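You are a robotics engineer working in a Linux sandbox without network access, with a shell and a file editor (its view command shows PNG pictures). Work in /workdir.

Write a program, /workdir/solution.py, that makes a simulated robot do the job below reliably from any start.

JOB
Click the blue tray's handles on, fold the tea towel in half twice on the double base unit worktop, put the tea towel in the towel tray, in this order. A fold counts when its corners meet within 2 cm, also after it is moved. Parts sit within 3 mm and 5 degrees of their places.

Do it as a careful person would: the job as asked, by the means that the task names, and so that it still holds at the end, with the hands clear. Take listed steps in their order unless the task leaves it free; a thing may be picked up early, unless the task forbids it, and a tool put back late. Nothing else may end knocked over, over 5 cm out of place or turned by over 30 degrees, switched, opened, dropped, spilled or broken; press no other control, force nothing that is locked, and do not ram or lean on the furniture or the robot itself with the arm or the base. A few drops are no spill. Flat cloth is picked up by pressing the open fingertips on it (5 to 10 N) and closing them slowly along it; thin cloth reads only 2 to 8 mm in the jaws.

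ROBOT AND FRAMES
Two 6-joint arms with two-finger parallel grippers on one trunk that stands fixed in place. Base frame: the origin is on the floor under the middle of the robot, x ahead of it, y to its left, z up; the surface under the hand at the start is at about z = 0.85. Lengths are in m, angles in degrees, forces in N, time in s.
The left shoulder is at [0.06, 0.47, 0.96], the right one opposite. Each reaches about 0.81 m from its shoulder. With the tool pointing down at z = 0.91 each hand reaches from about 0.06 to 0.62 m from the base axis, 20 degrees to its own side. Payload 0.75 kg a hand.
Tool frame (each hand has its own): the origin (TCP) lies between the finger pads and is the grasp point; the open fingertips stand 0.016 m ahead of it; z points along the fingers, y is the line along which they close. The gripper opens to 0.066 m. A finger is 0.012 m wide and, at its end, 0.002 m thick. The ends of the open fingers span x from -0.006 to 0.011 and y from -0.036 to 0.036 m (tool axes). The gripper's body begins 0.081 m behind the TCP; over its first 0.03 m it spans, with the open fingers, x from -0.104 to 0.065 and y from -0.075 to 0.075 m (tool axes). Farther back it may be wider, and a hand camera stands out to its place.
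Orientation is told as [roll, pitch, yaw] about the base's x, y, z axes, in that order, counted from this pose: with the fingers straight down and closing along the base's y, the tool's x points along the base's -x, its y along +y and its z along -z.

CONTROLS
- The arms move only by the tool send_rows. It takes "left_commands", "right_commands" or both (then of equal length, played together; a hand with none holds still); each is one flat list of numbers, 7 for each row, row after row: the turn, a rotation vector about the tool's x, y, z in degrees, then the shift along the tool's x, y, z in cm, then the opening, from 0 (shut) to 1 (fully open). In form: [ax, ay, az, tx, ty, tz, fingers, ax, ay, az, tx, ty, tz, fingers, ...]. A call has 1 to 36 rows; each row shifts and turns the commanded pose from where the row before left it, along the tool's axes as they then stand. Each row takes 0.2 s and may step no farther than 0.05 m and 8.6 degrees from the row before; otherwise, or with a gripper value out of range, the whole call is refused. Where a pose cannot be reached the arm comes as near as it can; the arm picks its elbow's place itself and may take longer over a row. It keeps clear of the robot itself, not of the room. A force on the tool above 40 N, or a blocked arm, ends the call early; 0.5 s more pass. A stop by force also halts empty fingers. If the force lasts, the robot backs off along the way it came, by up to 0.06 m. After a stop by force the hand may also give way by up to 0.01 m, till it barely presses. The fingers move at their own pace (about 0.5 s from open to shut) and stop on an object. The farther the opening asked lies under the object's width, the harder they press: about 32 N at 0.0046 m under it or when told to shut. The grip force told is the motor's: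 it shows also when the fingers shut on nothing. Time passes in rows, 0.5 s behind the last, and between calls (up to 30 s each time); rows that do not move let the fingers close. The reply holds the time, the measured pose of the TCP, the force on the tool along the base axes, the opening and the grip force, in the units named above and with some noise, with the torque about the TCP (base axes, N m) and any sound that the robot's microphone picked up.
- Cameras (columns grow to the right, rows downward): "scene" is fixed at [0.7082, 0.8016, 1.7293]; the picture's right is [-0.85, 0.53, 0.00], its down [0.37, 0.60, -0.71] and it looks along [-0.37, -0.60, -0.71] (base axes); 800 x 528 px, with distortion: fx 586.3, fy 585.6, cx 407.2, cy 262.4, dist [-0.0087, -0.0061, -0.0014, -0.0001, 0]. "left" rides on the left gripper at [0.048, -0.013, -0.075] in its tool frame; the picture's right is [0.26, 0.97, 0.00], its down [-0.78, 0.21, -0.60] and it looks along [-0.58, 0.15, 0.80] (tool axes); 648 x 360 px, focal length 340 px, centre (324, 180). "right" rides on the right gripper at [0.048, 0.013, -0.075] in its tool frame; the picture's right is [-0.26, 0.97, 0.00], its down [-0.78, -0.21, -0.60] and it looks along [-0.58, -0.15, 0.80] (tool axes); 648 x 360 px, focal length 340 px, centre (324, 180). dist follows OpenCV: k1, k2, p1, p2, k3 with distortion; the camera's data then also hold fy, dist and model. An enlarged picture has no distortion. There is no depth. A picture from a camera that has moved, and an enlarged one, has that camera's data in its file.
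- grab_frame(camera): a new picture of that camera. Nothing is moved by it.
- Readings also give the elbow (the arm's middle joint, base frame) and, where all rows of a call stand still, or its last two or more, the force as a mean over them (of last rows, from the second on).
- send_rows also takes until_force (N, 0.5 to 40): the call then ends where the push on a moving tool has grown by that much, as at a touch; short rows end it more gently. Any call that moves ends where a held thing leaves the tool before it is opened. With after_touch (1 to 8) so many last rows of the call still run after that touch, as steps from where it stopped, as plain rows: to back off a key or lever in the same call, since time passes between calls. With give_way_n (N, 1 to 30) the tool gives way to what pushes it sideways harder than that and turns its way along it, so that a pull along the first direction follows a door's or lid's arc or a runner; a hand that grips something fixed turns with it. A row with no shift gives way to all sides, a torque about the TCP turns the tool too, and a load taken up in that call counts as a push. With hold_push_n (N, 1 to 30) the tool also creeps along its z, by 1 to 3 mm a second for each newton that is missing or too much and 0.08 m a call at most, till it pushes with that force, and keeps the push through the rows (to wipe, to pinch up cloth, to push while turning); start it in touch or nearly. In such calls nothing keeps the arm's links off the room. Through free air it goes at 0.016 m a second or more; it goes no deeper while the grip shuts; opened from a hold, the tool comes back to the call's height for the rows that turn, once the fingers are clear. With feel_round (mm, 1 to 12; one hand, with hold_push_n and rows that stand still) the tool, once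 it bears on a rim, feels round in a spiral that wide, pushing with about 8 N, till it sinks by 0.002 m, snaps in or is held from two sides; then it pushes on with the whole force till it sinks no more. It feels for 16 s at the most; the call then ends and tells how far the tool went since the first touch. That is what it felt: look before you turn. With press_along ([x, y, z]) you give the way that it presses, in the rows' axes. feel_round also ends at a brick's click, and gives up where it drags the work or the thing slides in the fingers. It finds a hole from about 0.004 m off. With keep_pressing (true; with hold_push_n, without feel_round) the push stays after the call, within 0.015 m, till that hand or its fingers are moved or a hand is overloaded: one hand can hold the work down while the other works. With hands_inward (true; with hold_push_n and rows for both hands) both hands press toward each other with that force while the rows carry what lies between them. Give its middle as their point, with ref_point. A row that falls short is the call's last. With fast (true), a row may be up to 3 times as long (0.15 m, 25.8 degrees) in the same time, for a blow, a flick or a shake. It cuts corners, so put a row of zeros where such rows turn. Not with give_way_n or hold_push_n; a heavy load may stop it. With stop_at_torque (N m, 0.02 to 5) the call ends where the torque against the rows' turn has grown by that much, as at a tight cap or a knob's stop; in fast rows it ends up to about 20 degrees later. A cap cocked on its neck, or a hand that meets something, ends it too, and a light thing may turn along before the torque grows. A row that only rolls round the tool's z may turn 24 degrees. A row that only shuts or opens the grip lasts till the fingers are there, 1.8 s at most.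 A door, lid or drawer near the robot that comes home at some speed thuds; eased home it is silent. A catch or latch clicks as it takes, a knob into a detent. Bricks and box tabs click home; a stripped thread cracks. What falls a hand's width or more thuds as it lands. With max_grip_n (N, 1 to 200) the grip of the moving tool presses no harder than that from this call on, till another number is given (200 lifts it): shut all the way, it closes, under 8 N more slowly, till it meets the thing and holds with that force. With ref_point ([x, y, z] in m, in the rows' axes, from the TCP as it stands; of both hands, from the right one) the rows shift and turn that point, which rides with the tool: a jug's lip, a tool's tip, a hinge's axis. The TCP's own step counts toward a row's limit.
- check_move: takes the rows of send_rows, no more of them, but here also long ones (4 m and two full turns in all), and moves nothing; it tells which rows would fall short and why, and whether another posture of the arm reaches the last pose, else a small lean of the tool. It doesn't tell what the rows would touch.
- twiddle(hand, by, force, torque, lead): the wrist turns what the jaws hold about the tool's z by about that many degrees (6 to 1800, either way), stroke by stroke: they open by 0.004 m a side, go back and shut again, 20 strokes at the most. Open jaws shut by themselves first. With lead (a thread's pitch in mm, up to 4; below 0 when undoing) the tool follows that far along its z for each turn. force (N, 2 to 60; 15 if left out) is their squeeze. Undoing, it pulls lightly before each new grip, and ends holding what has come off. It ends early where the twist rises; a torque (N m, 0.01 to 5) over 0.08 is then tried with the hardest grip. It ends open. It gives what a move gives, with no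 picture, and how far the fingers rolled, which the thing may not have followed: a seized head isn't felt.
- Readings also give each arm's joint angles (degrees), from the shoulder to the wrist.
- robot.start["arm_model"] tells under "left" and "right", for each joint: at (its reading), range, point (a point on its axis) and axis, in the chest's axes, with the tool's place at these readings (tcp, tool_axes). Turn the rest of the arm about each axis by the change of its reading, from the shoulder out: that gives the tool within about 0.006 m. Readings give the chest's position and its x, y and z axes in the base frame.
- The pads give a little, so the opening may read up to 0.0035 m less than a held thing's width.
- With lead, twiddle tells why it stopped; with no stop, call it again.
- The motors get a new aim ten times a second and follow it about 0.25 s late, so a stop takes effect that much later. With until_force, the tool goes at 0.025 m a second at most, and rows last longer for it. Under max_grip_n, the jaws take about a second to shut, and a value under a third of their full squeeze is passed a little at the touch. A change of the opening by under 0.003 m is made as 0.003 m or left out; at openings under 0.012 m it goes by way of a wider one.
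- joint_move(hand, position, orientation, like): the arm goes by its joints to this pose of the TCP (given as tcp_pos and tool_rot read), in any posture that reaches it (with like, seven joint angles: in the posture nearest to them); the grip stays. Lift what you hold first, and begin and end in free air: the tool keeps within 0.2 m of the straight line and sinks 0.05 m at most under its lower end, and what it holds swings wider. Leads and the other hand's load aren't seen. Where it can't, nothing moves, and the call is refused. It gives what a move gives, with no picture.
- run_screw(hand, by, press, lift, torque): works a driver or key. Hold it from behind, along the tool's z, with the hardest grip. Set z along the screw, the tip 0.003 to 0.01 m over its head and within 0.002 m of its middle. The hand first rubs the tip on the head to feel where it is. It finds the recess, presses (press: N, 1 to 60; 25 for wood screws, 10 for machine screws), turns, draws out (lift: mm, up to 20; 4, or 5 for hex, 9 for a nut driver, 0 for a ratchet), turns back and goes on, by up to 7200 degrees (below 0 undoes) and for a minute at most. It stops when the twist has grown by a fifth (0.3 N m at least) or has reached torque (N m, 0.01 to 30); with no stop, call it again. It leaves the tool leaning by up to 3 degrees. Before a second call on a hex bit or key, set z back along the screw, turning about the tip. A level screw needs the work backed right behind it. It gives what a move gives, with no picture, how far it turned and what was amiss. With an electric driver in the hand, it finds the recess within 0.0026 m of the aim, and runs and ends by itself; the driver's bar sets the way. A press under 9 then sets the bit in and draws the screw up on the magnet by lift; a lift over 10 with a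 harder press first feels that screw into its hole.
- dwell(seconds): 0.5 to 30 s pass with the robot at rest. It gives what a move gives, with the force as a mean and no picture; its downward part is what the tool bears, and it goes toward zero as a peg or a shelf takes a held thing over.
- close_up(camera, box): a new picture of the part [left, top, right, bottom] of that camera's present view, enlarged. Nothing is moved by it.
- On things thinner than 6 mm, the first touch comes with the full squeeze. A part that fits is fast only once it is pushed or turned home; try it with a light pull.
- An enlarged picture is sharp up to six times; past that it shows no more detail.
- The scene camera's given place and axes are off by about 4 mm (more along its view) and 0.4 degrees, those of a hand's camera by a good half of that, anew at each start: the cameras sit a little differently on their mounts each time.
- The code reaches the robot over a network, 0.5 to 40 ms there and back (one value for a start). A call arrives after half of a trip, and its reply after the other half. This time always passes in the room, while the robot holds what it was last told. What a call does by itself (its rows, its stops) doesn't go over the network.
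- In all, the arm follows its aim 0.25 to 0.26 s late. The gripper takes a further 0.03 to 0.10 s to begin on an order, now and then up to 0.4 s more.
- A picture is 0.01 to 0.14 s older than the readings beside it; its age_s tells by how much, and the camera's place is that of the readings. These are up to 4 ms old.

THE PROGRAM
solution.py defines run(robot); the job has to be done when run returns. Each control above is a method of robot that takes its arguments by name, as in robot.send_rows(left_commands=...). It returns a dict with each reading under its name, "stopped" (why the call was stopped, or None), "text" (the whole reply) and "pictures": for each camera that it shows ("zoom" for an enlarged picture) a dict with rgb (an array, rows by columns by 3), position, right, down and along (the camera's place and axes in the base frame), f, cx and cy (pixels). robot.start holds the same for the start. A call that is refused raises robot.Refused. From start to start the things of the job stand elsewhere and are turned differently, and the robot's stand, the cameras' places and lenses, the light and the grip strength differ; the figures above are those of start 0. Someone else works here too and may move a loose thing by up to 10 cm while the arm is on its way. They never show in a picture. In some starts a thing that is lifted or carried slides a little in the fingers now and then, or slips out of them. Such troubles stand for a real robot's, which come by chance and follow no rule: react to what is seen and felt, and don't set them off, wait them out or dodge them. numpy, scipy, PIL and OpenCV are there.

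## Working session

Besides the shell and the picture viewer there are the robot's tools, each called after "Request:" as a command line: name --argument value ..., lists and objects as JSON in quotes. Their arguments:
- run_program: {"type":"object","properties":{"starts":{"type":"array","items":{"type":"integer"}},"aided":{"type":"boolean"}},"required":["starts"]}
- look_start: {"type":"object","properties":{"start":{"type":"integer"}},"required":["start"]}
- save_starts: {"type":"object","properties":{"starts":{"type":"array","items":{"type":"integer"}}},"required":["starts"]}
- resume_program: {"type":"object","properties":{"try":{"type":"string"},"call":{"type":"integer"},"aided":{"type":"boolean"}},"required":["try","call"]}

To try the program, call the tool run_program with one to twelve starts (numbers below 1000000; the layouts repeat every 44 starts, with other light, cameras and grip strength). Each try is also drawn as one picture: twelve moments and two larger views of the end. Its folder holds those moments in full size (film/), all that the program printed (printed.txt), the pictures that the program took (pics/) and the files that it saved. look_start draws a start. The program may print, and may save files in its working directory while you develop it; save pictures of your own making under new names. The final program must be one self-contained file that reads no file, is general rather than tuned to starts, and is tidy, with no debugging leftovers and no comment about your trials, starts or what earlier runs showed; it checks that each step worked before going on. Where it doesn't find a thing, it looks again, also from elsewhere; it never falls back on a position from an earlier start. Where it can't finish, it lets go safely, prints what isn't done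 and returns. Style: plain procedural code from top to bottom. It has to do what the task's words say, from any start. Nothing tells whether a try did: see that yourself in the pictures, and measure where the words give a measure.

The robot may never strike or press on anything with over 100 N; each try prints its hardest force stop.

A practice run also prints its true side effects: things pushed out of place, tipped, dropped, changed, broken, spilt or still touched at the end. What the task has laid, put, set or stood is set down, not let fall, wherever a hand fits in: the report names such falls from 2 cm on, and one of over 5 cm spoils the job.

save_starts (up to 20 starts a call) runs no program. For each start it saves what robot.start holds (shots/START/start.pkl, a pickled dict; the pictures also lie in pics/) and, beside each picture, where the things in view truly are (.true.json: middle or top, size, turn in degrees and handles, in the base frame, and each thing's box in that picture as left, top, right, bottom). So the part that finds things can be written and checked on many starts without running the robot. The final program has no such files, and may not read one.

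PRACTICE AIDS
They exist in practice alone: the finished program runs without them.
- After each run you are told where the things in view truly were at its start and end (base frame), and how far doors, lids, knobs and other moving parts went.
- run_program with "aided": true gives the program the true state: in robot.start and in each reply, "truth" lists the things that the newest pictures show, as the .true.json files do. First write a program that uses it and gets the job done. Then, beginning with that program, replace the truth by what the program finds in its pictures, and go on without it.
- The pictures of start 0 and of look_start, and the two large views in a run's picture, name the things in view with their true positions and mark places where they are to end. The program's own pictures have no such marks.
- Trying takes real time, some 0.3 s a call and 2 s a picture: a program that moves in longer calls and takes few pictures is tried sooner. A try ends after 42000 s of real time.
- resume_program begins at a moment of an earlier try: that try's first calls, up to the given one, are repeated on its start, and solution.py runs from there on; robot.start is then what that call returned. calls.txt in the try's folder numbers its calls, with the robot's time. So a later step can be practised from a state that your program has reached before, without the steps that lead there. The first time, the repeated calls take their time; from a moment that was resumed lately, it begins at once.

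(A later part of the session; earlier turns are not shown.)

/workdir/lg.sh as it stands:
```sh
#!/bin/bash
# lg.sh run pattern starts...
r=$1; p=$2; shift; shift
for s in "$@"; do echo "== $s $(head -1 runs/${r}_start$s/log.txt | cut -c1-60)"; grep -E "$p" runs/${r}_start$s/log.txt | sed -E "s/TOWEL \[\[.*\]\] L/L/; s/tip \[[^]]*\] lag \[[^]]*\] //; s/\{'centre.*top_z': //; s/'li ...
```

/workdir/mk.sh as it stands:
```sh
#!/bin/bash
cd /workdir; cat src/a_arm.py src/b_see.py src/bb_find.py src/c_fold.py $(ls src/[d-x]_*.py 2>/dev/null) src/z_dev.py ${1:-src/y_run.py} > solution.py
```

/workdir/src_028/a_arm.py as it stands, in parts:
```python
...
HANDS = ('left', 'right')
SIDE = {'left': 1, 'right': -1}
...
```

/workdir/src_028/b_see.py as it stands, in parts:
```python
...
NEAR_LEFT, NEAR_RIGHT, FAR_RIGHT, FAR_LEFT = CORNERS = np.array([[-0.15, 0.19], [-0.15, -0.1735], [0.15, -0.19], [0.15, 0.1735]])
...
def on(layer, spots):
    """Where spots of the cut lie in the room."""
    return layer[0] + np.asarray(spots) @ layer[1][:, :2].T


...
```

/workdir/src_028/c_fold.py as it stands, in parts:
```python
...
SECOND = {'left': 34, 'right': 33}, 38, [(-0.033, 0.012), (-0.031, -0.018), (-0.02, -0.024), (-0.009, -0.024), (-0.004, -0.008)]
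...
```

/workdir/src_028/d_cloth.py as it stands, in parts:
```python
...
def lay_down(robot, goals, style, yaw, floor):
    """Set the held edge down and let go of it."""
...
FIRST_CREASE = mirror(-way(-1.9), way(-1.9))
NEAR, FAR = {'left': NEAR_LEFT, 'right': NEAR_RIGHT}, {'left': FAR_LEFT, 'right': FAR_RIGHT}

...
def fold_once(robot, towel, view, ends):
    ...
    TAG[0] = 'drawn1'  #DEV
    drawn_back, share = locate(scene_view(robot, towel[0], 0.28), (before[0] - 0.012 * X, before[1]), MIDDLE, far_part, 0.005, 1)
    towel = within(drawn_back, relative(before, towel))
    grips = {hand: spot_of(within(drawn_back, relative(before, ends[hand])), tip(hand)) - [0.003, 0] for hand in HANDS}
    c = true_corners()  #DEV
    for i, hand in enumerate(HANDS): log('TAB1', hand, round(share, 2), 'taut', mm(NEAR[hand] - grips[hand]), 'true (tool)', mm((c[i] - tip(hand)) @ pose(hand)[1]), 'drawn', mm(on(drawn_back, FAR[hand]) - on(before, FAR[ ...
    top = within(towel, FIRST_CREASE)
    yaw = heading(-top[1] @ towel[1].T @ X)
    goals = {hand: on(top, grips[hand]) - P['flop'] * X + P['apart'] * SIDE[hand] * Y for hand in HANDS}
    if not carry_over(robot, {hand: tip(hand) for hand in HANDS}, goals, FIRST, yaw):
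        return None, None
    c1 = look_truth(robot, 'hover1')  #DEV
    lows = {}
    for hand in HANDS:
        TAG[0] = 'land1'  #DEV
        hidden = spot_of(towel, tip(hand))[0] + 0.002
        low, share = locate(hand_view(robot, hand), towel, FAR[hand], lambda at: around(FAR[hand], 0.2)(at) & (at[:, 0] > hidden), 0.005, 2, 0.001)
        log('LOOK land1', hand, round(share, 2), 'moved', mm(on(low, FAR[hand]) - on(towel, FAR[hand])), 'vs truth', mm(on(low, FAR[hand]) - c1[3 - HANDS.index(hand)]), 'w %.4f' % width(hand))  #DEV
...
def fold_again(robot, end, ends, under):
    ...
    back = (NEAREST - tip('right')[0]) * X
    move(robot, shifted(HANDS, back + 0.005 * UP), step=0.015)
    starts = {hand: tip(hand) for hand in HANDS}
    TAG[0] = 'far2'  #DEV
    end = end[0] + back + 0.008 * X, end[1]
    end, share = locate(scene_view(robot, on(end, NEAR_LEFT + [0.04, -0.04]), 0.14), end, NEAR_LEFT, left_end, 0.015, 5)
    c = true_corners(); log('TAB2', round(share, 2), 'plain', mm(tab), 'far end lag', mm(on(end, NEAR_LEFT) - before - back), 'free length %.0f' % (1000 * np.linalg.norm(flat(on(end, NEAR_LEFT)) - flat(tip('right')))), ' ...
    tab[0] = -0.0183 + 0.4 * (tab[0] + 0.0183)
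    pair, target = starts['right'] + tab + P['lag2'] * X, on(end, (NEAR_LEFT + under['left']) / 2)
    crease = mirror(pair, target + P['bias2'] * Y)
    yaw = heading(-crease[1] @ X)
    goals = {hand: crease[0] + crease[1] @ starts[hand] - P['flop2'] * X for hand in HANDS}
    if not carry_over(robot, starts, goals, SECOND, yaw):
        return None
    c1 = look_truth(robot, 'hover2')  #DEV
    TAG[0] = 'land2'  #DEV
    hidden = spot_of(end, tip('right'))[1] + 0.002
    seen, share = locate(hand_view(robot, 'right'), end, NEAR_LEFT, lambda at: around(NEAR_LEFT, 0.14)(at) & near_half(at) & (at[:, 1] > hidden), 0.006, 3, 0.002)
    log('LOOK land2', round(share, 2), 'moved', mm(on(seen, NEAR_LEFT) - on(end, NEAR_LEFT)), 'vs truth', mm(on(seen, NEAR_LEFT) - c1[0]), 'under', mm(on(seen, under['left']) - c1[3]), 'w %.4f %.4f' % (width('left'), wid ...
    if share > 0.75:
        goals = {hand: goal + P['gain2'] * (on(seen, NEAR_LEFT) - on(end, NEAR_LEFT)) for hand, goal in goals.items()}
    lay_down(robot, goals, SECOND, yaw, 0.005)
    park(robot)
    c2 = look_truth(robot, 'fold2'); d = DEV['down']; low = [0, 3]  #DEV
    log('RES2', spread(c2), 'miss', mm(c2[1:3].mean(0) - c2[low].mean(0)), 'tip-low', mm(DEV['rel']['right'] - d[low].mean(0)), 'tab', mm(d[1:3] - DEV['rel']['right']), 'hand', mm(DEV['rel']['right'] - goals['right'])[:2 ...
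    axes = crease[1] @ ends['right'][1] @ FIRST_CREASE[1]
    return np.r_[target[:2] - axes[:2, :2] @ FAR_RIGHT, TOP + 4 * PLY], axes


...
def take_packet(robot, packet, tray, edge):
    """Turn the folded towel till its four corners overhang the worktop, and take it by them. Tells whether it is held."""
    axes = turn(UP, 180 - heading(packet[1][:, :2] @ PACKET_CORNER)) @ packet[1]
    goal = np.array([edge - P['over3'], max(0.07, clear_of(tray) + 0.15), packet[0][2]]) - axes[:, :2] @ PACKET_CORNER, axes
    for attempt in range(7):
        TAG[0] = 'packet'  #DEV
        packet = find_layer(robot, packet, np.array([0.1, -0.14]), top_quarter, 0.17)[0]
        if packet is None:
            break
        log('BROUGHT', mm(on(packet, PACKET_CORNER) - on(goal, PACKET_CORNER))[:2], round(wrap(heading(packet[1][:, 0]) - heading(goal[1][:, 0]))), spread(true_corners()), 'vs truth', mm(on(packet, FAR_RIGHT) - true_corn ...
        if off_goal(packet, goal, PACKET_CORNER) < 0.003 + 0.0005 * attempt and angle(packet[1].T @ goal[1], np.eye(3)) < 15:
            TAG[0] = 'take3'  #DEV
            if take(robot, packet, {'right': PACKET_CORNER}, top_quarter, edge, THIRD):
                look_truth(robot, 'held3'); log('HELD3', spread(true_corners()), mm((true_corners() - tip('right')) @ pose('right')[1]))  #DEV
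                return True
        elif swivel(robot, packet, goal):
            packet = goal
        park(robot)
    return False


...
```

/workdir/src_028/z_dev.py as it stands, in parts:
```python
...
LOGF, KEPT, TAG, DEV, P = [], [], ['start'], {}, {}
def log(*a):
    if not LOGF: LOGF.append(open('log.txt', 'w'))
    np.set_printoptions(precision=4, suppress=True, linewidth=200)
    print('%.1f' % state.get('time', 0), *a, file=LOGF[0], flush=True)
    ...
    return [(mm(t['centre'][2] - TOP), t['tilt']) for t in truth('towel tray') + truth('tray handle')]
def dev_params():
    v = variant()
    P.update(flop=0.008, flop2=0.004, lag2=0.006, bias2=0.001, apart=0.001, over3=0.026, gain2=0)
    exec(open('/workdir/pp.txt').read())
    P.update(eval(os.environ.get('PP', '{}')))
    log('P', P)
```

```bash
cd /workdir; ls runs/028_start3 | grep -v -E '^[kfo][0-9]{3}' ; cat runs/028_start3/printed.txt | head; W=200 ./lg.sh 028 'SLID|TURNED|BROUGHT|find|still' 49 97 645 | head -90
```

```text
calls.txt
film
film.png
kept.pkl
log.txt
pics
printed.txt
solution.py
== 49 0.0 P {'flop': 0.008, 'flop2': 0.004, 'lag2': 0.006, 'bias2'
3.0    find here 0.71 [14, 23, 0]
3.0    find around 1.0 [12, 41, 0]
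50.5    still 0.99 [0, 0, 0]
106.6    find here 0.99 [0, 0, 0]
106.6 SLID [-39, -98] true [-40, -98] z [5, 4]
114.5    still 0.99 [0, 0, 0]
126.6    find here 0.99 [-1, 2, 0]
126.6 SLID [23, 17] true [21, 16] z [-9, -7]
160.5    find here 0.77 [-4, 0, 0]
160.5    find around 0.77 [-4, 0, 0]
167.7    still 0.76 [0, 0, 0]
179.9    find here 0.76 [4, -3, 0]
179.9    find around 0.76 [4, -2, 0]
179.9 TURNED off [[8, -9, 0], [0, -10, 0]] true over [5, 13] z [3, -4] pairs [6, -9, 2] [8, 15, 7]
187.1    still 0.76 [-1, -3, 0]
198.8    find here 0.77 [-1, -3, 0]
198.8    find around 0.78 [-1, -2, 0]
198.8 TURNED off [[-1, 5, 0], [4, 5, 0]] true over [13, 20] z [-2, -10] pairs [6, -10, 2] [7, 14, 8]
206.0    still 0.78 [-1, -2, 0]
216.0    find here 0.78 [-1, -4, 0]
216.0    find around 0.78 [-1, -4, 0]
216.0 TURNED off [[-1, -1, 0], [1, -1, 0]] true over [14, 20] z [-2, -11] pairs [5, -10, 2] [6, 15, 9]
255.5    find here 0.99 [5, -7, 0]
255.5 BROUGHT [342, -132] 136 max 16 [[4,-5,-3],[0,8,2],[1,-8,5],[-4,4,-4]] vs truth [0, -3, -2] over [-324, -320, -321, -316]
260.0    still 0.99 [0, 0, 0]
276.8    find here 0.89 [-4, 1, 0]
276.8 BROUGHT [-5, 1] 0 max 18 [[-4,1,-6],[5,-6,6],[-8,5,3],[8,0,-4]] vs truth [-1, 1, 13] over [32, 23, 36, 20]
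279.7    still 0.97 [1, -1, 0]
286.1    find here 0.94 [2, -4, 0]
286.1 BROUGHT [2, -4] 0 max 16 [[-5,1,-5],[5,-6,5],[-7,5,4],[6,0,-3]] vs truth [0, 1, 7] over [28, 18, 30, 17]
== 97 0.0 P {'flop': 0.008, 'flop2': 0.004, 'lag2': 0.006, 'bias2'
3.1    find here 0.69 [32, 42, 0]
3.1    find around 0.97 [33, 60, 0]
53.6    still 0.97 [0, 0, 0]
105.1    find here 0.99 [0, 0, 0]
105.1 SLID [-71, -105] true [-70, -105] z [5, 4]
113.0    still 0.99 [0, 0, 0]
125.5    find here 0.95 [-1, -1, 0]
125.5 SLID [22, 19] true [20, 15] z [-9, -9]
159.7    find here 0.74 [-1, 0, 0]
159.7    find around 0.73 [-1, 0, 0]
167.4    still 0.75 [0, 0, 0]
179.8    find here 0.77 [4, -4, 0]
179.8    find around 0.78 [4, -4, 0]
179.8 TURNED off [[5, -12, 0], [-1, -13, 0]] true over [6, 15] z [1, -7] pairs [11, -7, 1] [9, 9, 8]
187.0    still 0.77 [0, 1, 0]
197.8    find here 0.77 [4, 0, 0]
197.8    find around 0.77 [4, 0, 0]
197.8 TURNED off [[3, 2, 0], [5, 2, 0]] true over [8, 17] z [0, -8] pairs [10, -7, 1] [9, 8, 8]
205.2    still 0.76 [0, 0, 0]
216.1    find here 0.78 [1, 0, 0]
216.1    find around 0.78 [1, 1, 0]
216.1 TURNED off [[1, 0, 0], [0, 0, 0]] true over [10, 18] z [-1, -10] pairs [11, -7, 1] [8, 9, 9]
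256.1    find here 0.95 [6, -4, 0]
256.1 BROUGHT [342, -117] 136 max 16 [[6,-6,-4],[-2,7,1],[2,-2,6],[-6,1,-5]] vs truth [0, -5, -4] over [-325, -317, -321, -313]
260.7    still 0.95 [0, 0, 0]
276.0    find here 0.96 [-2, 1, 0]
276.0 BROUGHT [-2, 0] 1 max 20 [[-7,1,-9],[4,-3,6],[-5,0,9],[7,3,-7]] vs truth [-1, 0, 4] over [35, 24, 33, 21]
== 645 0.0 P {'flop': 0.008, 'flop2': 0.004, 'lag2': 0.006, 'bias2'
2.4    find here 0.99 [-17, -36, 0]
51.8    still 0.99 [0, 0, 0]
103.0    find here 0.98 [0, 0, 0]
103.0 SLID [-25, -46] true [-25, -46] z [5, 4]
110.8    still 0.98 [0, 0, 0]
122.5    find here 1.0 [2, -1, 0]
122.5 SLID [19, 16] true [18, 16] z [-4, -3]
156.1    find here 0.79 [-1, 3, 0]
156.1    find around 0.81 [-1, 3, 0]
163.4    still 0.83 [0, 0, 0]
176.5    find here 0.81 [4, -1, 0]
176.5 TURNED off [[7, -11, 0], [-3, -11, 0]] true over [7, 16] z [2, -5] pairs [9, -9, 1] [9, 11, 7]
183.2    still 0.98 [0, -2, 0]
194.9    find here 0.81 [1, -4, 0]
194.9 TURNED off [[1, 3, 0], [4, 3, 0]] true over [13, 22] z [0, -8] pairs [8, -10, 1] [9, 11, 8]
201.6    still 0.98 [-1, -2, 0]
211.6    find here 0.81 [0, -3, 0]
211.6 TURNED off [[0, 0, 0], [1, 0, 0]] true over [13, 21] z [0, -9] pairs [8, -10, 1] [8, 11, 9]
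250.6    find here 0.95 [8, -6, 0]
250.6 BROUGHT [336, -154] 135 max 16 [[4,-4,-3],[-2,6,3],[2,-7,4],[-5,6,-3]] vs truth [-1, -2, 0] over [-317, -311, -315, -308]
255.0    still 0.97 [0, 1, 0]
271.3    find here 0.99 [0, 4, 0]
271.3 BROUGHT [0, 3] 1 max 17 [[-4,0,-8],[4,-3,5],[-7,3,4],[8,-1,-2]] vs truth [-1, 1, 8] over [29, 21, 32, 17]
```

```bash
cd /workdir; python - <<'E'
import re
p='src/d_cloth.py'; s=open(p).read()
s=s.replace("""    goals = {hand: on(top, grips[hand]) - P['flop'] * X + P['apart'] * SIDE[hand] * Y for hand in HANDS}
""","""    goals = {hand: on(top, grips[hand]) + FIRST_LEAD[hand] for hand in HANDS}
""")
s=s.replace("""NEAR, FAR = {'left': NEAR_LEFT""","""# Each hand lets go a little off its goal: the tab beyond the fingers falls forward and the edge between them sags.
FIRST_LEAD = {'left': np.array([-0.0045, 0, 0]), 'right': np.array([-0.0045, -0.002, 0])}
NEAR, FAR = {'left': NEAR_LEFT""")
s=s.replace("""starts['right'] + tab + P['lag2'] * X""","""starts['right'] + tab + 0.006 * X""")
s=s.replace("""target + P['bias2'] * Y)""","""target + 0.0015 * Y)""")
s=s.replace("""- P['flop2'] * X for""","""- 0.0035 * X for""")
s=s.replace("""edge - P['over3']""","""edge - 0.026""")
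a=s.index("    TAG[0] = 'land2'"); b=s.index("    lay_down(robot, goals, SECOND")
s=s[:a]+s[b:]
open(p,'w').write(s)
p='src/z_dev.py'; s=open(p).read()
a=s.index("def dev_params")
s=s[:a]+"def dev_params():\n    log('start')\n"
open(p,'w').write(s)
E
grep -n "P\[" src/*.py; ./mk.sh; cat > mkfinal.sh <<'E'
#!/bin/bash
cd /workdir; cat src/a_arm.py src/b_see.py src/bb_find.py src/c_fold.py src/d_cloth.py src/y_run.py | grep -v '#DEV' > ${1:-solution.py}
E
chmod +x mkfinal.sh; ./mkfinal.sh /tmp/final.py; python -m pyflakes /tmp/final.py 2>&1 | head; wc -l /tmp/final.py; python dry.py 2>&1 | tail -5
```

```text
src/b_see.py:54:        ends.append([FINGER_EDGE, y, TIP[2]])
python3.13: No module named pyflakes
1325 /tmp/final.py
```

Request:
run_program --starts '[1000,1001,1002,1003,1004,1005,1006,1007,1008,1009,1010,1011]'

```text
start 1000: the program ran to its end; ended at 290 s after 183 calls; force stops 0; side effects: none; picture: runs/029_start1000/film.png
truly, at the start (base frame, m): towel tray middle [0.471, -0.364, 0.876], turned -89.0 degrees; tray handle middle [0.46, -0.309, 0.877], turned -93.0 degrees; tray handle middle [0.462, -0.399, 0.877], turned -85.0 degrees; tea towel middle [0.52, -0.016, 0.851], its own corners [[0.352, 0.172, 0.855], [0.369, -0.191, 0.854], [0.67, -0.193, 0.852], [0.653, 0.17, 0.851]], 100% lying open; double base unit worktop top [0.648, 0.135, 0.85], turned -90.0 degrees; cloth tray top [0.471, -0.364, 0.854], turned -89.0 degrees; steel mixing bowl middle [0.48, 0.34, 0.912], turned -90.0 degrees; kettle switch middle [0.65, -0.419, 0.888], turned to 0.0 degrees (shut 0.0, open 14.0); kettle lid middle [0.759, -0.404, 1.065], turned to -0.0 degrees (shut 0.0, open 82.0); food waste caddy lid middle [0.779, 0.33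, 1.045], turned to -0.0 degrees (shut 0.0, open 108.0); mug middle [0.64, -0.59, 0.897], turned -120.0 degrees; electric kettle middle [0.749, -0.43, 0.964], turned -110.0 degrees; food waste caddy middle [0.78, 0.33, 0.944], turned -90.0 degrees
truly, at the end (base frame, m): towel tray middle [0.477, -0.364, 0.876], turned -88.0 degrees; tray handle middle [0.473, -0.237, 0.913], turned -88.0 degrees; tray handle middle [0.481, -0.492, 0.913], turned -89.0 degrees; tea towel middle [0.48, -0.357, 0.859], its own corners [[0.374, -0.298, 0.856], [0.381, -0.306, 0.861], [0.379, -0.294, 0.862], [0.383, -0.317, 0.855]], 28% lying open; double base unit worktop top [0.648, 0.135, 0.85], turned -90.0 degrees; cloth tray top [0.477, -0.364, 0.854], turned -88.0 degrees; steel mixing bowl middle [0.48, 0.34, 0.912], turned -90.0 degrees
truly, parts that move: kettle switch turns from 0 (shut) to 14 (open) degrees: 0 at the start, 0 to 0 on the way, 0 at the end; kettle lid turns from 0 (shut) to 82 (open) degrees: -0 at the start, -0 to -0 on the way, -0 at the end; food waste caddy lid turns from 0 (shut) to 108 (open) degrees: -0 at the start, -0 to -0 on the way, -0 at the end; right double base unit door turns from 0 (shut) to 108 (open) degrees: 0 at the start, 0 to 0 on the way, 0 at the end; food waste caddy handle turns from -94 (shut) to 94 (open) degrees: -94 at the start, -94 to -94 on the way, -94 at the end; left double base unit door turns from 0 (shut) to 108 (open) degrees: 0 at the start, 0 to 0 on the way, 0 at the end; top drawer slides from 0 (shut) to 565 (open) mm: 0 at the start, 0 to 0 on the way, 0 at the end; second drawer slides from 0 (shut) to 565 (open) mm: 0 at the start, 0 to 0 on the way, 0 at the end

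start 1001: the program ran to its end; ended at 314 s after 191 calls; force stops 0; side effects: none; picture: runs/029_start1001/film.png
truly, at the start (base frame, m): towel tray middle [0.447, -0.378, 0.876], turned -93.0 degrees; tray handle middle [0.44, -0.322, 0.877], turned -97.0 degrees; tray handle middle [0.435, -0.412, 0.877], turned -89.0 degrees; tea towel middle [0.566, -0.008, 0.851], its own corners [[0.39, 0.173, 0.855], [0.422, -0.189, 0.854], [0.723, -0.178, 0.852], [0.691, 0.184, 0.851]], 100% lying open; double base unit worktop top [0.648, 0.135, 0.85], turned -90.0 degrees; cloth tray top [0.447, -0.378, 0.854], turned -93.0 degrees; steel mixing bowl middle [0.48, 0.34, 0.912], turned -90.0 degrees; kettle switch middle [0.65, -0.419, 0.888], turned to 0.0 degrees (shut 0.0, open 14.0); kettle lid middle [0.759, -0.404, 1.065], turned to -0.0 degrees (shut 0.0, open 82.0); food waste caddy lid middle [0.779, 0.33, 1.045], turned to -0.0 degrees (shut 0.0, open 108.0); mug middle [0.64, -0.59, 0.897], turned -120.0 degrees; electric kettle middle [0.749, -0.43, 0.964], turned -110.0 degrees; food waste caddy middle [0.78, 0.33, 0.944], turned -90.0 degrees
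truly, at the end (base frame, m): towel tray middle [0.447, -0.377, 0.876], turned -93.0 degrees; tray handle middle [0.454, -0.249, 0.913], turned -93.0 degrees; tray handle middle [0.441, -0.505, 0.913], turned -93.0 degrees; tea towel middle [0.452, -0.37, 0.859], its own corners [[0.355, -0.297, 0.855], [0.36, -0.308, 0.86], [0.357, -0.3, 0.864], [0.364, -0.313, 0.855]], 28% lying open; double base unit worktop top [0.648, 0.135, 0.85], turned -90.0 degrees; cloth tray top [0.447, -0.377, 0.854], turned -93.0 degrees; steel mixing bowl middle [0.48, 0.34, 0.912], turned -90.0 degrees
truly, parts that move: kettle switch turns from 0 (shut) to 14 (open) degrees: 0 at the start, 0 to 0 on the way, 0 at the end; kettle lid turns from 0 (shut) to 82 (open) degrees: -0 at the start, -0 to -0 on the way, -0 at the end; food waste caddy lid turns from 0 (shut) to 108 (open) degrees: -0 at the start, -0 to -0 on the way, -0 at the end; right double base unit door turns from 0 (shut) to 108 (open) degrees: 0 at the start, 0 to 0 on the way, 0 at the end; food waste caddy handle turns from -94 (shut) to 94 (open) degrees: -94 at the start, -94 to -94 on the way, -94 at the end; top drawer slides from 0 (shut) to 565 (open) mm: 0 at the start, 0 to 0 on the way, 0 at the end; left double base unit door turns from 0 (shut) to 108 (open) degrees: 0 at the start, 0 to 0 on the way, 0 at the end; second drawer slides from 0 (shut) to 565 (open) mm: 0 at the start, 0 to 0 on the way, 0 at the end

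start 1002: the program ran to its end; ended at 283 s after 176 calls; force stops 0; side effects: none; picture: runs/029_start1002/film.png
truly, at the start (base frame, m): towel tray middle [0.388, -0.286, 0.876], turned -88.0 degrees; tray handle middle [0.375, -0.232, 0.877], turned -92.0 degrees; tray handle middle [0.379, -0.322, 0.877], turned -84.0 degrees; tea towel middle [0.491, 0.096, 0.851], its own corners [[0.312, 0.274, 0.855], [0.351, -0.087, 0.854], [0.651, -0.072, 0.852], [0.613, 0.29, 0.851]], 100% lying open; double base unit worktop top [0.598, 0.235, 0.85], turned -90.0 degrees; cloth tray top [0.388, -0.286, 0.854], turned -88.0 degrees; kettle switch middle [0.6, -0.319, 0.888], turned to 0.0 degrees (shut 0.0, open 14.0); kettle lid middle [0.709, -0.303, 1.065], turned to -0.0 degrees (shut 0.0, open 82.0)
truly, at the end (base frame, m): towel tray middle [0.387, -0.287, 0.876], turned -88.0 degrees; tray handle middle [0.383, -0.159, 0.913], turned -88.0 degrees; tray handle middle [0.391, -0.415, 0.913], turned -88.0 degrees; tea towel middle [0.399, -0.278, 0.859], its own corners [[0.293, -0.218, 0.855], [0.301, -0.229, 0.861], [0.296, -0.224, 0.864], [0.305, -0.227, 0.855]], 28% lying open; double base unit worktop top [0.598, 0.235, 0.85], turned -90.0 degrees; cloth tray top [0.387, -0.287, 0.854], turned -88.0 degrees; steel mixing bowl middle [0.43, 0.44, 0.912], turned -90.0 degrees
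truly, parts that move: kettle switch turns from 0 (shut) to 14 (open) degrees: 0 at the start, 0 to 0 on the way, 0 at the end; kettle lid turns from 0 (shut) to 82 (open) degrees: -0 at the start, -0 to -0 on the way, -0 at the end; food waste caddy lid turns from 0 (shut) to 108 (open) degrees: -0 at the start, -0 to -0 on the way, -0 at the end; food waste caddy handle turns from -94 (shut) to 94 (open) degrees: -94 at the start, -94 to -94 on the way, -94 at the end; right double base unit door turns from 0 (shut) to 108 (open) degrees: 0 at the start, 0 to 0 on the way, 0 at the end; left double base unit door turns from 0 (shut) to 108 (open) degrees: 0 at the start, 0 to 0 on the way, 0 at the end; top drawer slides from 0 (shut) to 565 (open) mm: 0 at the start, 0 to 0 on the way, 0 at the end; second drawer slides from 0 (shut) to 565 (open) mm: 0 at the start, 0 to 0 on the way, 0 at the end

start 1003: the program ran to its end; ended at 295 s after 180 calls; force stops 0; side effects: none; picture: runs/029_start1003/film.png
truly, at the start (base frame, m): towel tray middle [0.434, -0.261, 0.876], turned 0.0 degrees; tray handle middle [0.379, -0.271, 0.877], turned -4.0 degrees; tray handle middle [0.469, -0.271, 0.877], turned 4.0 degrees; tea towel middle [0.475, 0.077, 0.851], its own corners [[0.302, 0.261, 0.855], [0.329, -0.102, 0.854], [0.629, -0.095, 0.852], [0.603, 0.267, 0.851]], 100% lying open; double base unit worktop top [0.598, 0.235, 0.85], turned -90.0 degrees; cloth tray top [0.434, -0.261, 0.854], turned 0.0 degrees; kettle switch middle [0.6, -0.319, 0.888], turned to 0.0 degrees (shut 0.0, open 14.0); kettle lid middle [0.709, -0.303, 1.065], turned to -0.0 degrees (shut 0.0, open 82.0)
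truly, at the end (base frame, m): towel tray middle [0.434, -0.262, 0.876], turned 0.0 degrees; tray handle middle [0.306, -0.263, 0.913], turned 0.0 degrees; tray handle middle [0.562, -0.261, 0.913], turned 0.0 degrees; tea towel middle [0.435, -0.264, 0.859], its own corners [[0.343, -0.184, 0.856], [0.351, -0.202, 0.861], [0.348, -0.187, 0.864], [0.348, -0.192, 0.855]], 28% lying open; double base unit worktop top [0.598, 0.235, 0.85], turned -90.0 degrees; cloth tray top [0.434, -0.262, 0.854], turned 0.0 degrees; steel mixing bowl middle [0.43, 0.44, 0.912], turned -90.0 degrees
truly, parts that move: kettle switch turns from 0 (shut) to 14 (open) degrees: 0 at the start, 0 to 0 on the way, 0 at the end; kettle lid turns from 0 (shut) to 82 (open) degrees: -0 at the start, -0 to -0 on the way, -0 at the end; food waste caddy lid turns from 0 (shut) to 108 (open) degrees: -0 at the start, -0 to -0 on the way, -0 at the end; food waste caddy handle turns from -94 (shut) to 94 (open) degrees: -94 at the start, -94 to -94 on the way, -94 at the end; right double base unit door turns from 0 (shut) to 108 (open) degrees: 0 at the start, 0 to 0 on the way, 0 at the end; left double base unit door turns from 0 (shut) to 108 (open) degrees: 0 at the start, 0 to 0 on the way, 0 at the end; top drawer slides from 0 (shut) to 565 (open) mm: 0 at the start, 0 to 0 on the way, 0 at the end; second drawer slides from 0 (shut) to 565 (open) mm: 0 at the start, 0 to 0 on the way, 0 at the end

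start 1004: the program ran to its end; ended at 258 s after 162 calls; force stops 0; side effects: none; picture: runs/029_start1004/film.png
truly, at the start (base frame, m): towel tray middle [0.403, -0.295, 0.876], turned -92.0 degrees; tray handle middle [0.394, -0.239, 0.877], turned -96.0 degrees; tray handle middle [0.392, -0.329, 0.877], turned -88.0 degrees; tea towel middle [0.493, 0.085, 0.851], its own corners [[0.318, 0.267, 0.855], [0.349, -0.095, 0.854], [0.649, -0.086, 0.852], [0.619, 0.276, 0.851]], 100% lying open; double base unit worktop top [0.598, 0.235, 0.85], turned -90.0 degrees; cloth tray top [0.403, -0.295, 0.854], turned -92.0 degrees; kettle switch middle [0.6, -0.319, 0.888], turned to 0.0 degrees (shut 0.0, open 14.0); kettle lid middle [0.709, -0.303, 1.065], turned to -0.0 degrees (shut 0.0, open 82.0)
truly, at the end (base frame, m): towel tray middle [0.402, -0.293, 0.876], turned -92.0 degrees; tray handle middle [0.406, -0.165, 0.913], turned -92.0 degrees; tray handle middle [0.397, -0.421, 0.913], turned -92.0 degrees; tea towel middle [0.412, -0.288, 0.859], its own corners [[0.322, -0.205, 0.855], [0.32, -0.227, 0.86], [0.315, -0.219, 0.862], [0.329, -0.22, 0.855]], 29% lying open; double base unit worktop top [0.598, 0.235, 0.85], turned -90.0 degrees; cloth tray top [0.402, -0.293, 0.854], turned -92.0 degrees; steel mixing bowl middle [0.43, 0.44, 0.912], turned -90.0 degrees
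truly, parts that move: kettle switch turns from 0 (shut) to 14 (open) degrees: 0 at the start, 0 to 0 on the way, 0 at the end; kettle lid turns from 0 (shut) to 82 (open) degrees: -0 at the start, -0 to -0 on the way, -0 at the end; food waste caddy lid turns from 0 (shut) to 108 (open) degrees: -0 at the start, -0 to -0 on the way, -0 at the end; right double base unit door turns from 0 (shut) to 108 (open) degrees: 0 at the start, 0 to 0 on the way, 0 at the end; food waste caddy handle turns from -94 (shut) to 94 (open) degrees: -94 at the start, -94 to -94 on the way, -94 at the end; top drawer slides from 0 (shut) to 565 (open) mm: 0 at the start, 0 to 0 on the way, 0 at the end; second drawer slides from 0 (shut) to 565 (open) mm: 0 at the start, 0 to 0 on the way, 0 at the end; third drawer slides from 0 (shut) to 565 (open) mm: 0 at the start, 0 to 0 on the way, 0 at the end

start 1005: the program ran to its end; ended at 280 s after 174 calls; force stops 0; side effects: none; picture: runs/029_start1005/film.png
truly, at the start (base frame, m): towel tray middle [0.376, -0.268, 0.876], turned -89.0 degrees; tray handle middle [0.365, -0.213, 0.877], turned -93.0 degrees; tray handle middle [0.367, -0.303, 0.877], turned -85.0 degrees; tea towel middle [0.466, 0.092, 0.851], its own corners [[0.315, 0.295, 0.855], [0.3, -0.069, 0.854], [0.599, -0.097, 0.852], [0.615, 0.266, 0.851]], 100% lying open; double base unit worktop top [0.598, 0.235, 0.85], turned -90.0 degrees; cloth tray top [0.376, -0.268, 0.854], turned -89.0 degrees; kettle switch middle [0.6, -0.319, 0.888], turned to 0.0 degrees (shut 0.0, open 14.0); kettle lid middle [0.709, -0.303, 1.065], turned to -0.0 degrees (shut 0.0, open 82.0)
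truly, at the end (base frame, m): towel tray middle [0.376, -0.267, 0.876], turned -89.0 degrees; tray handle middle [0.374, -0.139, 0.913], turned -89.0 degrees; tray handle middle [0.379, -0.395, 0.913], turned -89.0 degrees; tea towel middle [0.385, -0.263, 0.859], its own corners [[0.284, -0.193, 0.855], [0.293, -0.206, 0.86], [0.287, -0.201, 0.864], [0.295, -0.203, 0.855]], 28% lying open; double base unit worktop top [0.598, 0.235, 0.85], turned -90.0 degrees; cloth tray top [0.376, -0.267, 0.854], turned -89.0 degrees; steel mixing bowl middle [0.43, 0.44, 0.912], turned -90.0 degrees
truly, parts that move: kettle switch turns from 0 (shut) to 14 (open) degrees: 0 at the start, 0 to 0 on the way, 0 at the end; kettle lid turns from 0 (shut) to 82 (open) degrees: -0 at the start, -0 to -0 on the way, -0 at the end; food waste caddy lid turns from 0 (shut) to 108 (open) degrees: -0 at the start, -0 to -0 on the way, -0 at the end; right double base unit door turns from 0 (shut) to 108 (open) degrees: 0 at the start, 0 to 0 on the way, 0 at the end; food waste caddy handle turns from -94 (shut) to 94 (open) degrees: -94 at the start, -94 to -94 on the way, -94 at the end; left double base unit door turns from 0 (shut) to 108 (open) degrees: 0 at the start, 0 to 0 on the way, 0 at the end; top drawer slides from 0 (shut) to 565 (open) mm: 0 at the start, 0 to 0 on the way, 0 at the end; second drawer slides from 0 (shut) to 565 (open) mm: 0 at the start, 0 to 0 on the way, 0 at the end

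start 1006: the program ran to its end; ended at 302 s after 191 calls; force stops 0; side effects: none; picture: runs/029_start1006/film.png
truly, at the start (base frame, m): towel tray middle [0.381, -0.295, 0.876], turned -91.0 degrees; tray handle middle [0.372, -0.239, 0.877], turned -95.0 degrees; tray handle middle [0.37, -0.329, 0.877], turned -87.0 degrees; tea towel middle [0.438, 0.093, 0.851], its own corners [[0.255, 0.267, 0.855], [0.302, -0.093, 0.854], [0.602, -0.071, 0.852], [0.556, 0.289, 0.851]], 100% lying open; double base unit worktop top [0.598, 0.235, 0.85], turned -90.0 degrees; cloth tray top [0.381, -0.295, 0.854], turned -91.0 degrees; kettle switch middle [0.6, -0.319, 0.888], turned to 0.0 degrees (shut 0.0, open 14.0); kettle lid middle [0.709, -0.304, 1.065], turned to -0.0 degrees (shut 0.0, open 82.0); mug middle [0.59, -0.49, 0.897], turned -120.0 degrees; electric kettle middle [0.699, -0.33, 0.964], turned -110.0 degrees
truly, at the end (base frame, m): towel tray middle [0.378, -0.297, 0.876], turned -91.0 degrees; tray handle middle [0.38, -0.169, 0.913], turned -91.0 degrees; tray handle middle [0.377, -0.425, 0.913], turned -91.0 degrees; tea towel middle [0.38, -0.289, 0.859], its own corners [[0.278, -0.23, 0.87], [0.288, -0.238, 0.861], [0.284, -0.224, 0.866], [0.282, -0.236, 0.855]], 28% lying open; double base unit worktop top [0.598, 0.235, 0.85], turned -90.0 degrees; cloth tray top [0.378, -0.297, 0.854], turned -91.0 degrees; steel mixing bowl middle [0.43, 0.44, 0.912], turned -90.0 degrees; tumbler middle [0.62, -0.65, 0.896], turned -90.0 degrees
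truly, parts that move: kettle switch turns from 0 (shut) to 14 (open) degrees: 0 at the start, 0 to 0 on the way, 0 at the end; kettle lid turns from 0 (shut) to 82 (open) degrees: -0 at the start, -0 to -0 on the way, -0 at the end; right double base unit door turns from 0 (shut) to 108 (open) degrees: 0 at the start, 0 to 0 on the way, 0 at the end; food waste caddy lid turns from 0 (shut) to 108 (open) degrees: -0 at the start, -0 to -0 on the way, -0 at the end; food waste caddy handle turns from -94 (shut) to 94 (open) degrees: -94 at the start, -94 to -94 on the way, -94 at the end; left double base unit door turns from 0 (shut) to 108 (open) degrees: 0 at the start, 0 to 0 on the way, 0 at the end; top drawer slides from 0 (shut) to 565 (open) mm: 0 at the start, 0 to 0 on the way, 0 at the end; second drawer slides from 0 (shut) to 565 (open) mm: 0 at the start, 0 to 0 on the way, 0 at the end

start 1007: the program ran to its end; ended at 287 s after 173 calls; force stops 0; side effects: none; picture: runs/029_start1007/film.png
truly, at the start (base frame, m): towel tray middle [0.422, -0.287, 0.876], turned 171.0 degrees; tray handle middle [0.478, -0.286, 0.877], turned 167.0 degrees; tray handle middle [0.389, -0.272, 0.877], turned 175.0 degrees; tea towel middle [0.45, 0.038, 0.851], its own corners [[0.278, 0.223, 0.855], [0.303, -0.14, 0.854], [0.603, -0.136, 0.852], [0.579, 0.227, 0.851]], 100% lying open; double base unit worktop top [0.598, 0.185, 0.85], turned -90.0 degrees; cloth tray top [0.422, -0.287, 0.854], turned 171.0 degrees; steel mixing bowl middle [0.43, 0.39, 0.912], turned -90.0 degrees; kettle switch middle [0.6, -0.369, 0.888], turned to 0.0 degrees (shut 0.0, open 14.0); mug middle [0.59, -0.54, 0.897], turned -120.0 degrees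; kettle lid middle [0.709, -0.353, 1.065], turned to -0.0 degrees (shut 0.0, open 82.0); food waste caddy lid middle [0.729, 0.38, 1.045], turned to -0.0 degrees (shut 0.0, open 108.0); electric kettle middle [0.699, -0.38, 0.964], turned -110.0 degrees; food waste caddy middle [0.73, 0.38, 0.944], turned -90.0 degrees; top drawer middle [0.528, -0.475, 0.726], slid to 0.0 (shut 0.0, open 0.565); kettle base middle [0.71, -0.35, 0.861], turned -110.0 degrees; tumbler middle [0.62, -0.7, 0.896], turned -90.0 degrees
truly, at the end (base frame, m): towel tray middle [0.424, -0.285, 0.876], turned 171.0 degrees; tray handle middle [0.551, -0.305, 0.913], turned 171.0 degrees; tray handle middle [0.298, -0.264, 0.913], turned 171.0 degrees; tea towel middle [0.424, -0.289, 0.859], its own corners [[0.345, -0.193, 0.856], [0.351, -0.209, 0.862], [0.35, -0.201, 0.865], [0.351, -0.208, 0.855]], 28% lying open; double base unit worktop top [0.598, 0.185, 0.85], turned -90.0 degrees; cloth tray top [0.424, -0.285, 0.854], turned 171.0 degrees; steel mixing bowl middle [0.43, 0.39, 0.912], turned -90.0 degrees
truly, parts that move: kettle switch turns from 0 (shut) to 14 (open) degrees: 0 at the start, 0 to 0 on the way, 0 at the end; kettle lid turns from 0 (shut) to 82 (open) degrees: -0 at the start, -0 to -0 on the way, -0 at the end; food waste caddy lid turns from 0 (shut) to 108 (open) degrees: -0 at the start, -0 to -0 on the way, -0 at the end; top drawer slides from 0 (shut) to 565 (open) mm: 0 at the start, 0 to 0 on the way, 0 at the end; right double base unit door turns from 0 (shut) to 108 (open) degrees: 0 at the start, 0 to 0 on the way, 0 at the end; food waste caddy handle turns from -94 (shut) to 94 (open) degrees: -94 at the start, -94 to -94 on the way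, -94 at the end; second drawer slides from 0 (shut) to 565 (open) mm: 0 at the start, 0 to 0 on the way, 0 at the end; left double base unit door turns from 0 (shut) to 108 (open) degrees: 0 at the start, 0 to 0 on the way, 0 at the end

start 1008: the program ran to its end; ended at 291 s after 186 calls; force stops 0; side effects: none; picture: runs/029_start1008/film.png
truly, at the start (base frame, m): towel tray middle [0.429, -0.411, 0.876], turned -89.0 degrees; tray handle middle [0.418, -0.356, 0.877], turned -93.0 degrees; tray handle middle [0.42, -0.446, 0.877], turned -85.0 degrees; tea towel middle [0.526, 0.0, 0.851], its own corners [[0.362, 0.192, 0.855], [0.371, -0.171, 0.854], [0.672, -0.18, 0.852], [0.662, 0.183, 0.851]], 100% lying open; double base unit worktop top [0.648, 0.135, 0.85], turned -90.0 degrees; cloth tray top [0.429, -0.411, 0.854], turned -89.0 degrees; steel mixing bowl middle [0.48, 0.34, 0.912], turned -90.0 degrees; food waste caddy lid middle [0.779, 0.33, 1.045], turned to -0.0 degrees (shut 0.0, open 108.0); food waste caddy middle [0.78, 0.33, 0.944], turned -90.0 degrees
truly, at the end (base frame, m): towel tray middle [0.428, -0.412, 0.876], turned -89.0 degrees; tray handle middle [0.427, -0.284, 0.913], turned -89.0 degrees; tray handle middle [0.429, -0.54, 0.913], turned -89.0 degrees; tea towel middle [0.43, -0.41, 0.859], its own corners [[0.327, -0.339, 0.856], [0.34, -0.35, 0.861], [0.338, -0.339, 0.863], [0.338, -0.351, 0.855]], 28% lying open; double base unit worktop top [0.648, 0.135, 0.85], turned -90.0 degrees; cloth tray top [0.428, -0.412, 0.854], turned -89.0 degrees; steel mixing bowl middle [0.48, 0.34, 0.912], turned -90.0 degrees
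truly, parts that move: food waste caddy lid turns from 0 (shut) to 108 (open) degrees: -0 at the start, -0 to -0 on the way, -0 at the end; kettle switch turns from 0 (shut) to 14 (open) degrees: 0 at the start, 0 to 0 on the way, 0 at the end; right double base unit door turns from 0 (shut) to 108 (open) degrees: 0 at the start, 0 to 0 on the way, 0 at the end; kettle lid turns from 0 (shut) to 82 (open) degrees: -0 at the start, -0 to -0 on the way, -0 at the end; food waste caddy handle turns from -94 (shut) to 94 (open) degrees: -94 at the start, -94 to -94 on the way, -94 at the end; left double base unit door turns from 0 (shut) to 108 (open) degrees: 0 at the start, 0 to 0 on the way, 0 at the end; top drawer slides from 0 (shut) to 565 (open) mm: 0 at the start, 0 to 0 on the way, 0 at the end; second drawer slides from 0 (shut) to 565 (open) mm: 0 at the start, 0 to 0 on the way, 0 at the end

start 1009: the program ran to its end; ended at 291 s after 183 calls; force stops 0; side effects: none; picture: runs/029_start1009/film.png
truly, at the start (base frame, m): towel tray middle [0.429, -0.327, 0.876], turned 82.0 degrees; tray handle middle [0.431, -0.383, 0.877], turned 78.0 degrees; tray handle middle [0.444, -0.294, 0.877], turned 86.0 degrees; tea towel middle [0.522, 0.085, 0.851], its own corners [[0.355, 0.275, 0.855], [0.37, -0.088, 0.854], [0.67, -0.093, 0.852], [0.656, 0.27, 0.851]], 100% lying open; double base unit worktop top [0.648, 0.235, 0.85], turned -90.0 degrees; cloth tray top [0.429, -0.327, 0.854], turned 82.0 degrees; steel mixing bowl middle [0.48, 0.44, 0.912], turned -90.0 degrees; food waste caddy lid middle [0.779, 0.43, 1.045], turned to -0.0 degrees (shut 0.0, open 108.0); food waste caddy middle [0.78, 0.43, 0.944], turned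 -90.0 degrees; kettle switch middle [0.65, -0.319, 0.888], turned to 0.0 degrees (shut 0.0, open 14.0)
truly, at the end (base frame, m): towel tray middle [0.428, -0.324, 0.876], turned 81.0 degrees; tray handle middle [0.409, -0.45, 0.913], turned 82.0 degrees; tray handle middle [0.448, -0.197, 0.913], turned 81.0 degrees; tea towel middle [0.431, -0.328, 0.859], its own corners [[0.337, -0.253, 0.865], [0.349, -0.255, 0.861], [0.349, -0.244, 0.864], [0.343, -0.267, 0.855]], 28% lying open; double base unit worktop top [0.648, 0.235, 0.85], turned -90.0 degrees; cloth tray top [0.428, -0.324, 0.854], turned 81.0 degrees; steel mixing bowl middle [0.48, 0.44, 0.912], turned -90.0 degrees
truly, parts that move: food waste caddy lid turns from 0 (shut) to 108 (open) degrees: -0 at the start, -0 to -0 on the way, -0 at the end; kettle switch turns from 0 (shut) to 14 (open) degrees: 0 at the start, 0 to 0 on the way, 0 at the end; right double base unit door turns from 0 (shut) to 108 (open) degrees: 0 at the start, 0 to 0 on the way, 0 at the end; kettle lid turns from 0 (shut) to 82 (open) degrees: -0 at the start, -0 to -0 on the way, -0 at the end; food waste caddy handle turns from -94 (shut) to 94 (open) degrees: -94 at the start, -94 to -94 on the way, -94 at the end; top drawer slides from 0 (shut) to 565 (open) mm: 0 at the start, 0 to 0 on the way, 0 at the end; left double base unit door turns from 0 (shut) to 108 (open) degrees: 0 at the start, 0 to 0 on the way, 0 at the end; second drawer slides from 0 (shut) to 565 (open) mm: 0 at the start, 0 to 0 on the way, 0 at the end

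start 1010: the program ran to its end; ended at 270 s after 171 calls; force stops 0; side effects: none; picture: runs/029_start1010/film.png
truly, at the start (base frame, m): towel tray middle [0.388, -0.36, 0.876], turned -92.0 degrees; tray handle middle [0.379, -0.305, 0.877], turned -96.0 degrees; tray handle middle [0.377, -0.395, 0.877], turned -88.0 degrees; tea towel middle [0.48, 0.051, 0.851], its own corners [[0.303, 0.231, 0.855], [0.338, -0.131, 0.854], [0.638, -0.118, 0.852], [0.604, 0.244, 0.851]], 100% lying open; double base unit worktop top [0.598, 0.185, 0.85], turned -90.0 degrees; cloth tray top [0.388, -0.36, 0.854], turned -92.0 degrees; steel mixing bowl middle [0.43, 0.39, 0.912], turned -90.0 degrees; food waste caddy lid middle [0.729, 0.38, 1.045], turned to -0.0 degrees (shut 0.0, open 108.0); kettle switch middle [0.6, -0.369, 0.888], turned to 0.0 degrees (shut 0.0, open 14.0); food waste caddy middle [0.73, 0.38, 0.944], turned -90.0 degrees; mug middle [0.59, -0.54, 0.897], turned -120.0 degrees; kettle lid middle [0.709, -0.353, 1.065], turned to -0.0 degrees (shut 0.0, open 82.0); electric kettle middle [0.699, -0.38, 0.964], turned -110.0 degrees; top drawer middle [0.528, -0.475, 0.726], slid to 0.0 (shut 0.0, open 0.565); food waste caddy handle middle [0.824, 0.38, 1.003], turned to -94.0 degrees (shut -94.0, open 94.0)
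truly, at the end (base frame, m): towel tray middle [0.386, -0.361, 0.876], turned -92.0 degrees; tray handle middle [0.39, -0.233, 0.913], turned -92.0 degrees; tray handle middle [0.382, -0.489, 0.913], turned -91.0 degrees; tea towel middle [0.386, -0.35, 0.859], its own corners [[0.293, -0.271, 0.855], [0.302, -0.284, 0.86], [0.298, -0.275, 0.864], [0.301, -0.277, 0.855]], 28% lying open; double base unit worktop top [0.598, 0.185, 0.85], turned -90.0 degrees; cloth tray top [0.386, -0.361, 0.854], turned -92.0 degrees; steel mixing bowl middle [0.43, 0.39, 0.912], turned -90.0 degrees
truly, parts that move: food waste caddy lid turns from 0 (shut) to 108 (open) degrees: -0 at the start, -0 to -0 on the way, -0 at the end; kettle switch turns from 0 (shut) to 14 (open) degrees: 0 at the start, 0 to 0 on the way, 0 at the end; kettle lid turns from 0 (shut) to 82 (open) degrees: -0 at the start, -0 to -0 on the way, -0 at the end; top drawer slides from 0 (shut) to 565 (open) mm: 0 at the start, 0 to 0 on the way, 0 at the end; food waste caddy handle turns from -94 (shut) to 94 (open) degrees: -94 at the start, -94 to -94 on the way, -94 at the end; right double base unit door turns from 0 (shut) to 108 (open) degrees: 0 at the start, 0 to 0 on the way, 0 at the end; left double base unit door turns from 0 (shut) to 108 (open) degrees: 0 at the start, 0 to 0 on the way, 0 at the end; second drawer slides from 0 (shut) to 565 (open) mm: 0 at the start, 0 to 0 on the way, 0 at the end

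start 1011: the program ran to its end; ended at 344 s after 226 calls; force stops 0; side effects: none; picture: runs/029_start1011/film.png
truly, at the start (base frame, m): towel tray middle [0.434, -0.355, 0.876], turned -92.0 degrees; tray handle middle [0.426, -0.3, 0.877], turned -96.0 degrees; tray handle middle [0.423, -0.39, 0.877], turned -88.0 degrees; tea towel middle [0.523, 0.054, 0.851], its own corners [[0.344, 0.232, 0.855], [0.383, -0.129, 0.854], [0.683, -0.113, 0.852], [0.644, 0.248, 0.851]], 100% lying open; double base unit worktop top [0.648, 0.185, 0.85], turned -90.0 degrees; cloth tray top [0.434, -0.355, 0.854], turned -92.0 degrees; steel mixing bowl middle [0.48, 0.39, 0.912], turned -90.0 degrees; food waste caddy lid middle [0.779, 0.38, 1.045], turned to -0.0 degrees (shut 0.0, open 108.0); kettle switch middle [0.65, -0.369, 0.888], turned to 0.0 degrees (shut 0.0, open 14.0); mug middle [0.64, -0.54, 0.897], turned -120.0 degrees; food waste caddy middle [0.78, 0.38, 0.944], turned -90.0 degrees; kettle lid middle [0.759, -0.353, 1.065], turned to -0.0 degrees (shut 0.0, open 82.0)
truly, at the end (base frame, m): towel tray middle [0.434, -0.356, 0.876], turned -92.0 degrees; tray handle middle [0.438, -0.228, 0.913], turned -92.0 degrees; tray handle middle [0.43, -0.484, 0.913], turned -92.0 degrees; tea towel middle [0.433, -0.361, 0.858], its own corners [[0.335, -0.285, 0.855], [0.352, -0.297, 0.86], [0.348, -0.283, 0.862], [0.341, -0.291, 0.855]], 28% lying open; double base unit worktop top [0.648, 0.185, 0.85], turned -90.0 degrees; cloth tray top [0.434, -0.356, 0.854], turned -92.0 degrees; steel mixing bowl middle [0.48, 0.39, 0.912], turned -90.0 degrees
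truly, parts that move: food waste caddy lid turns from 0 (shut) to 108 (open) degrees: -0 at the start, -0 to -0 on the way, -0 at the end; kettle switch turns from 0 (shut) to 14 (open) degrees: 0 at the start, 0 to 0 on the way, 0 at the end; kettle lid turns from 0 (shut) to 82 (open) degrees: -0 at the start, -0 to -0 on the way, -0 at the end; right double base unit door turns from 0 (shut) to 108 (open) degrees: 0 at the start, 0 to 0 on the way, 0 at the end; food waste caddy handle turns from -94 (shut) to 94 (open) degrees: -94 at the start, -94 to -94 on the way, -94 at the end; left double base unit door turns from 0 (shut) to 108 (open) degrees: 0 at the start, 0 to 0 on the way, 0 at the end; top drawer slides from 0 (shut) to 565 (open) mm: 0 at the start, 0 to 0 on the way, 0 at the end; second drawer slides from 0 (shut) to 565 (open) mm: 0 at the start, 0 to 0 on the way, 0 at the end
```

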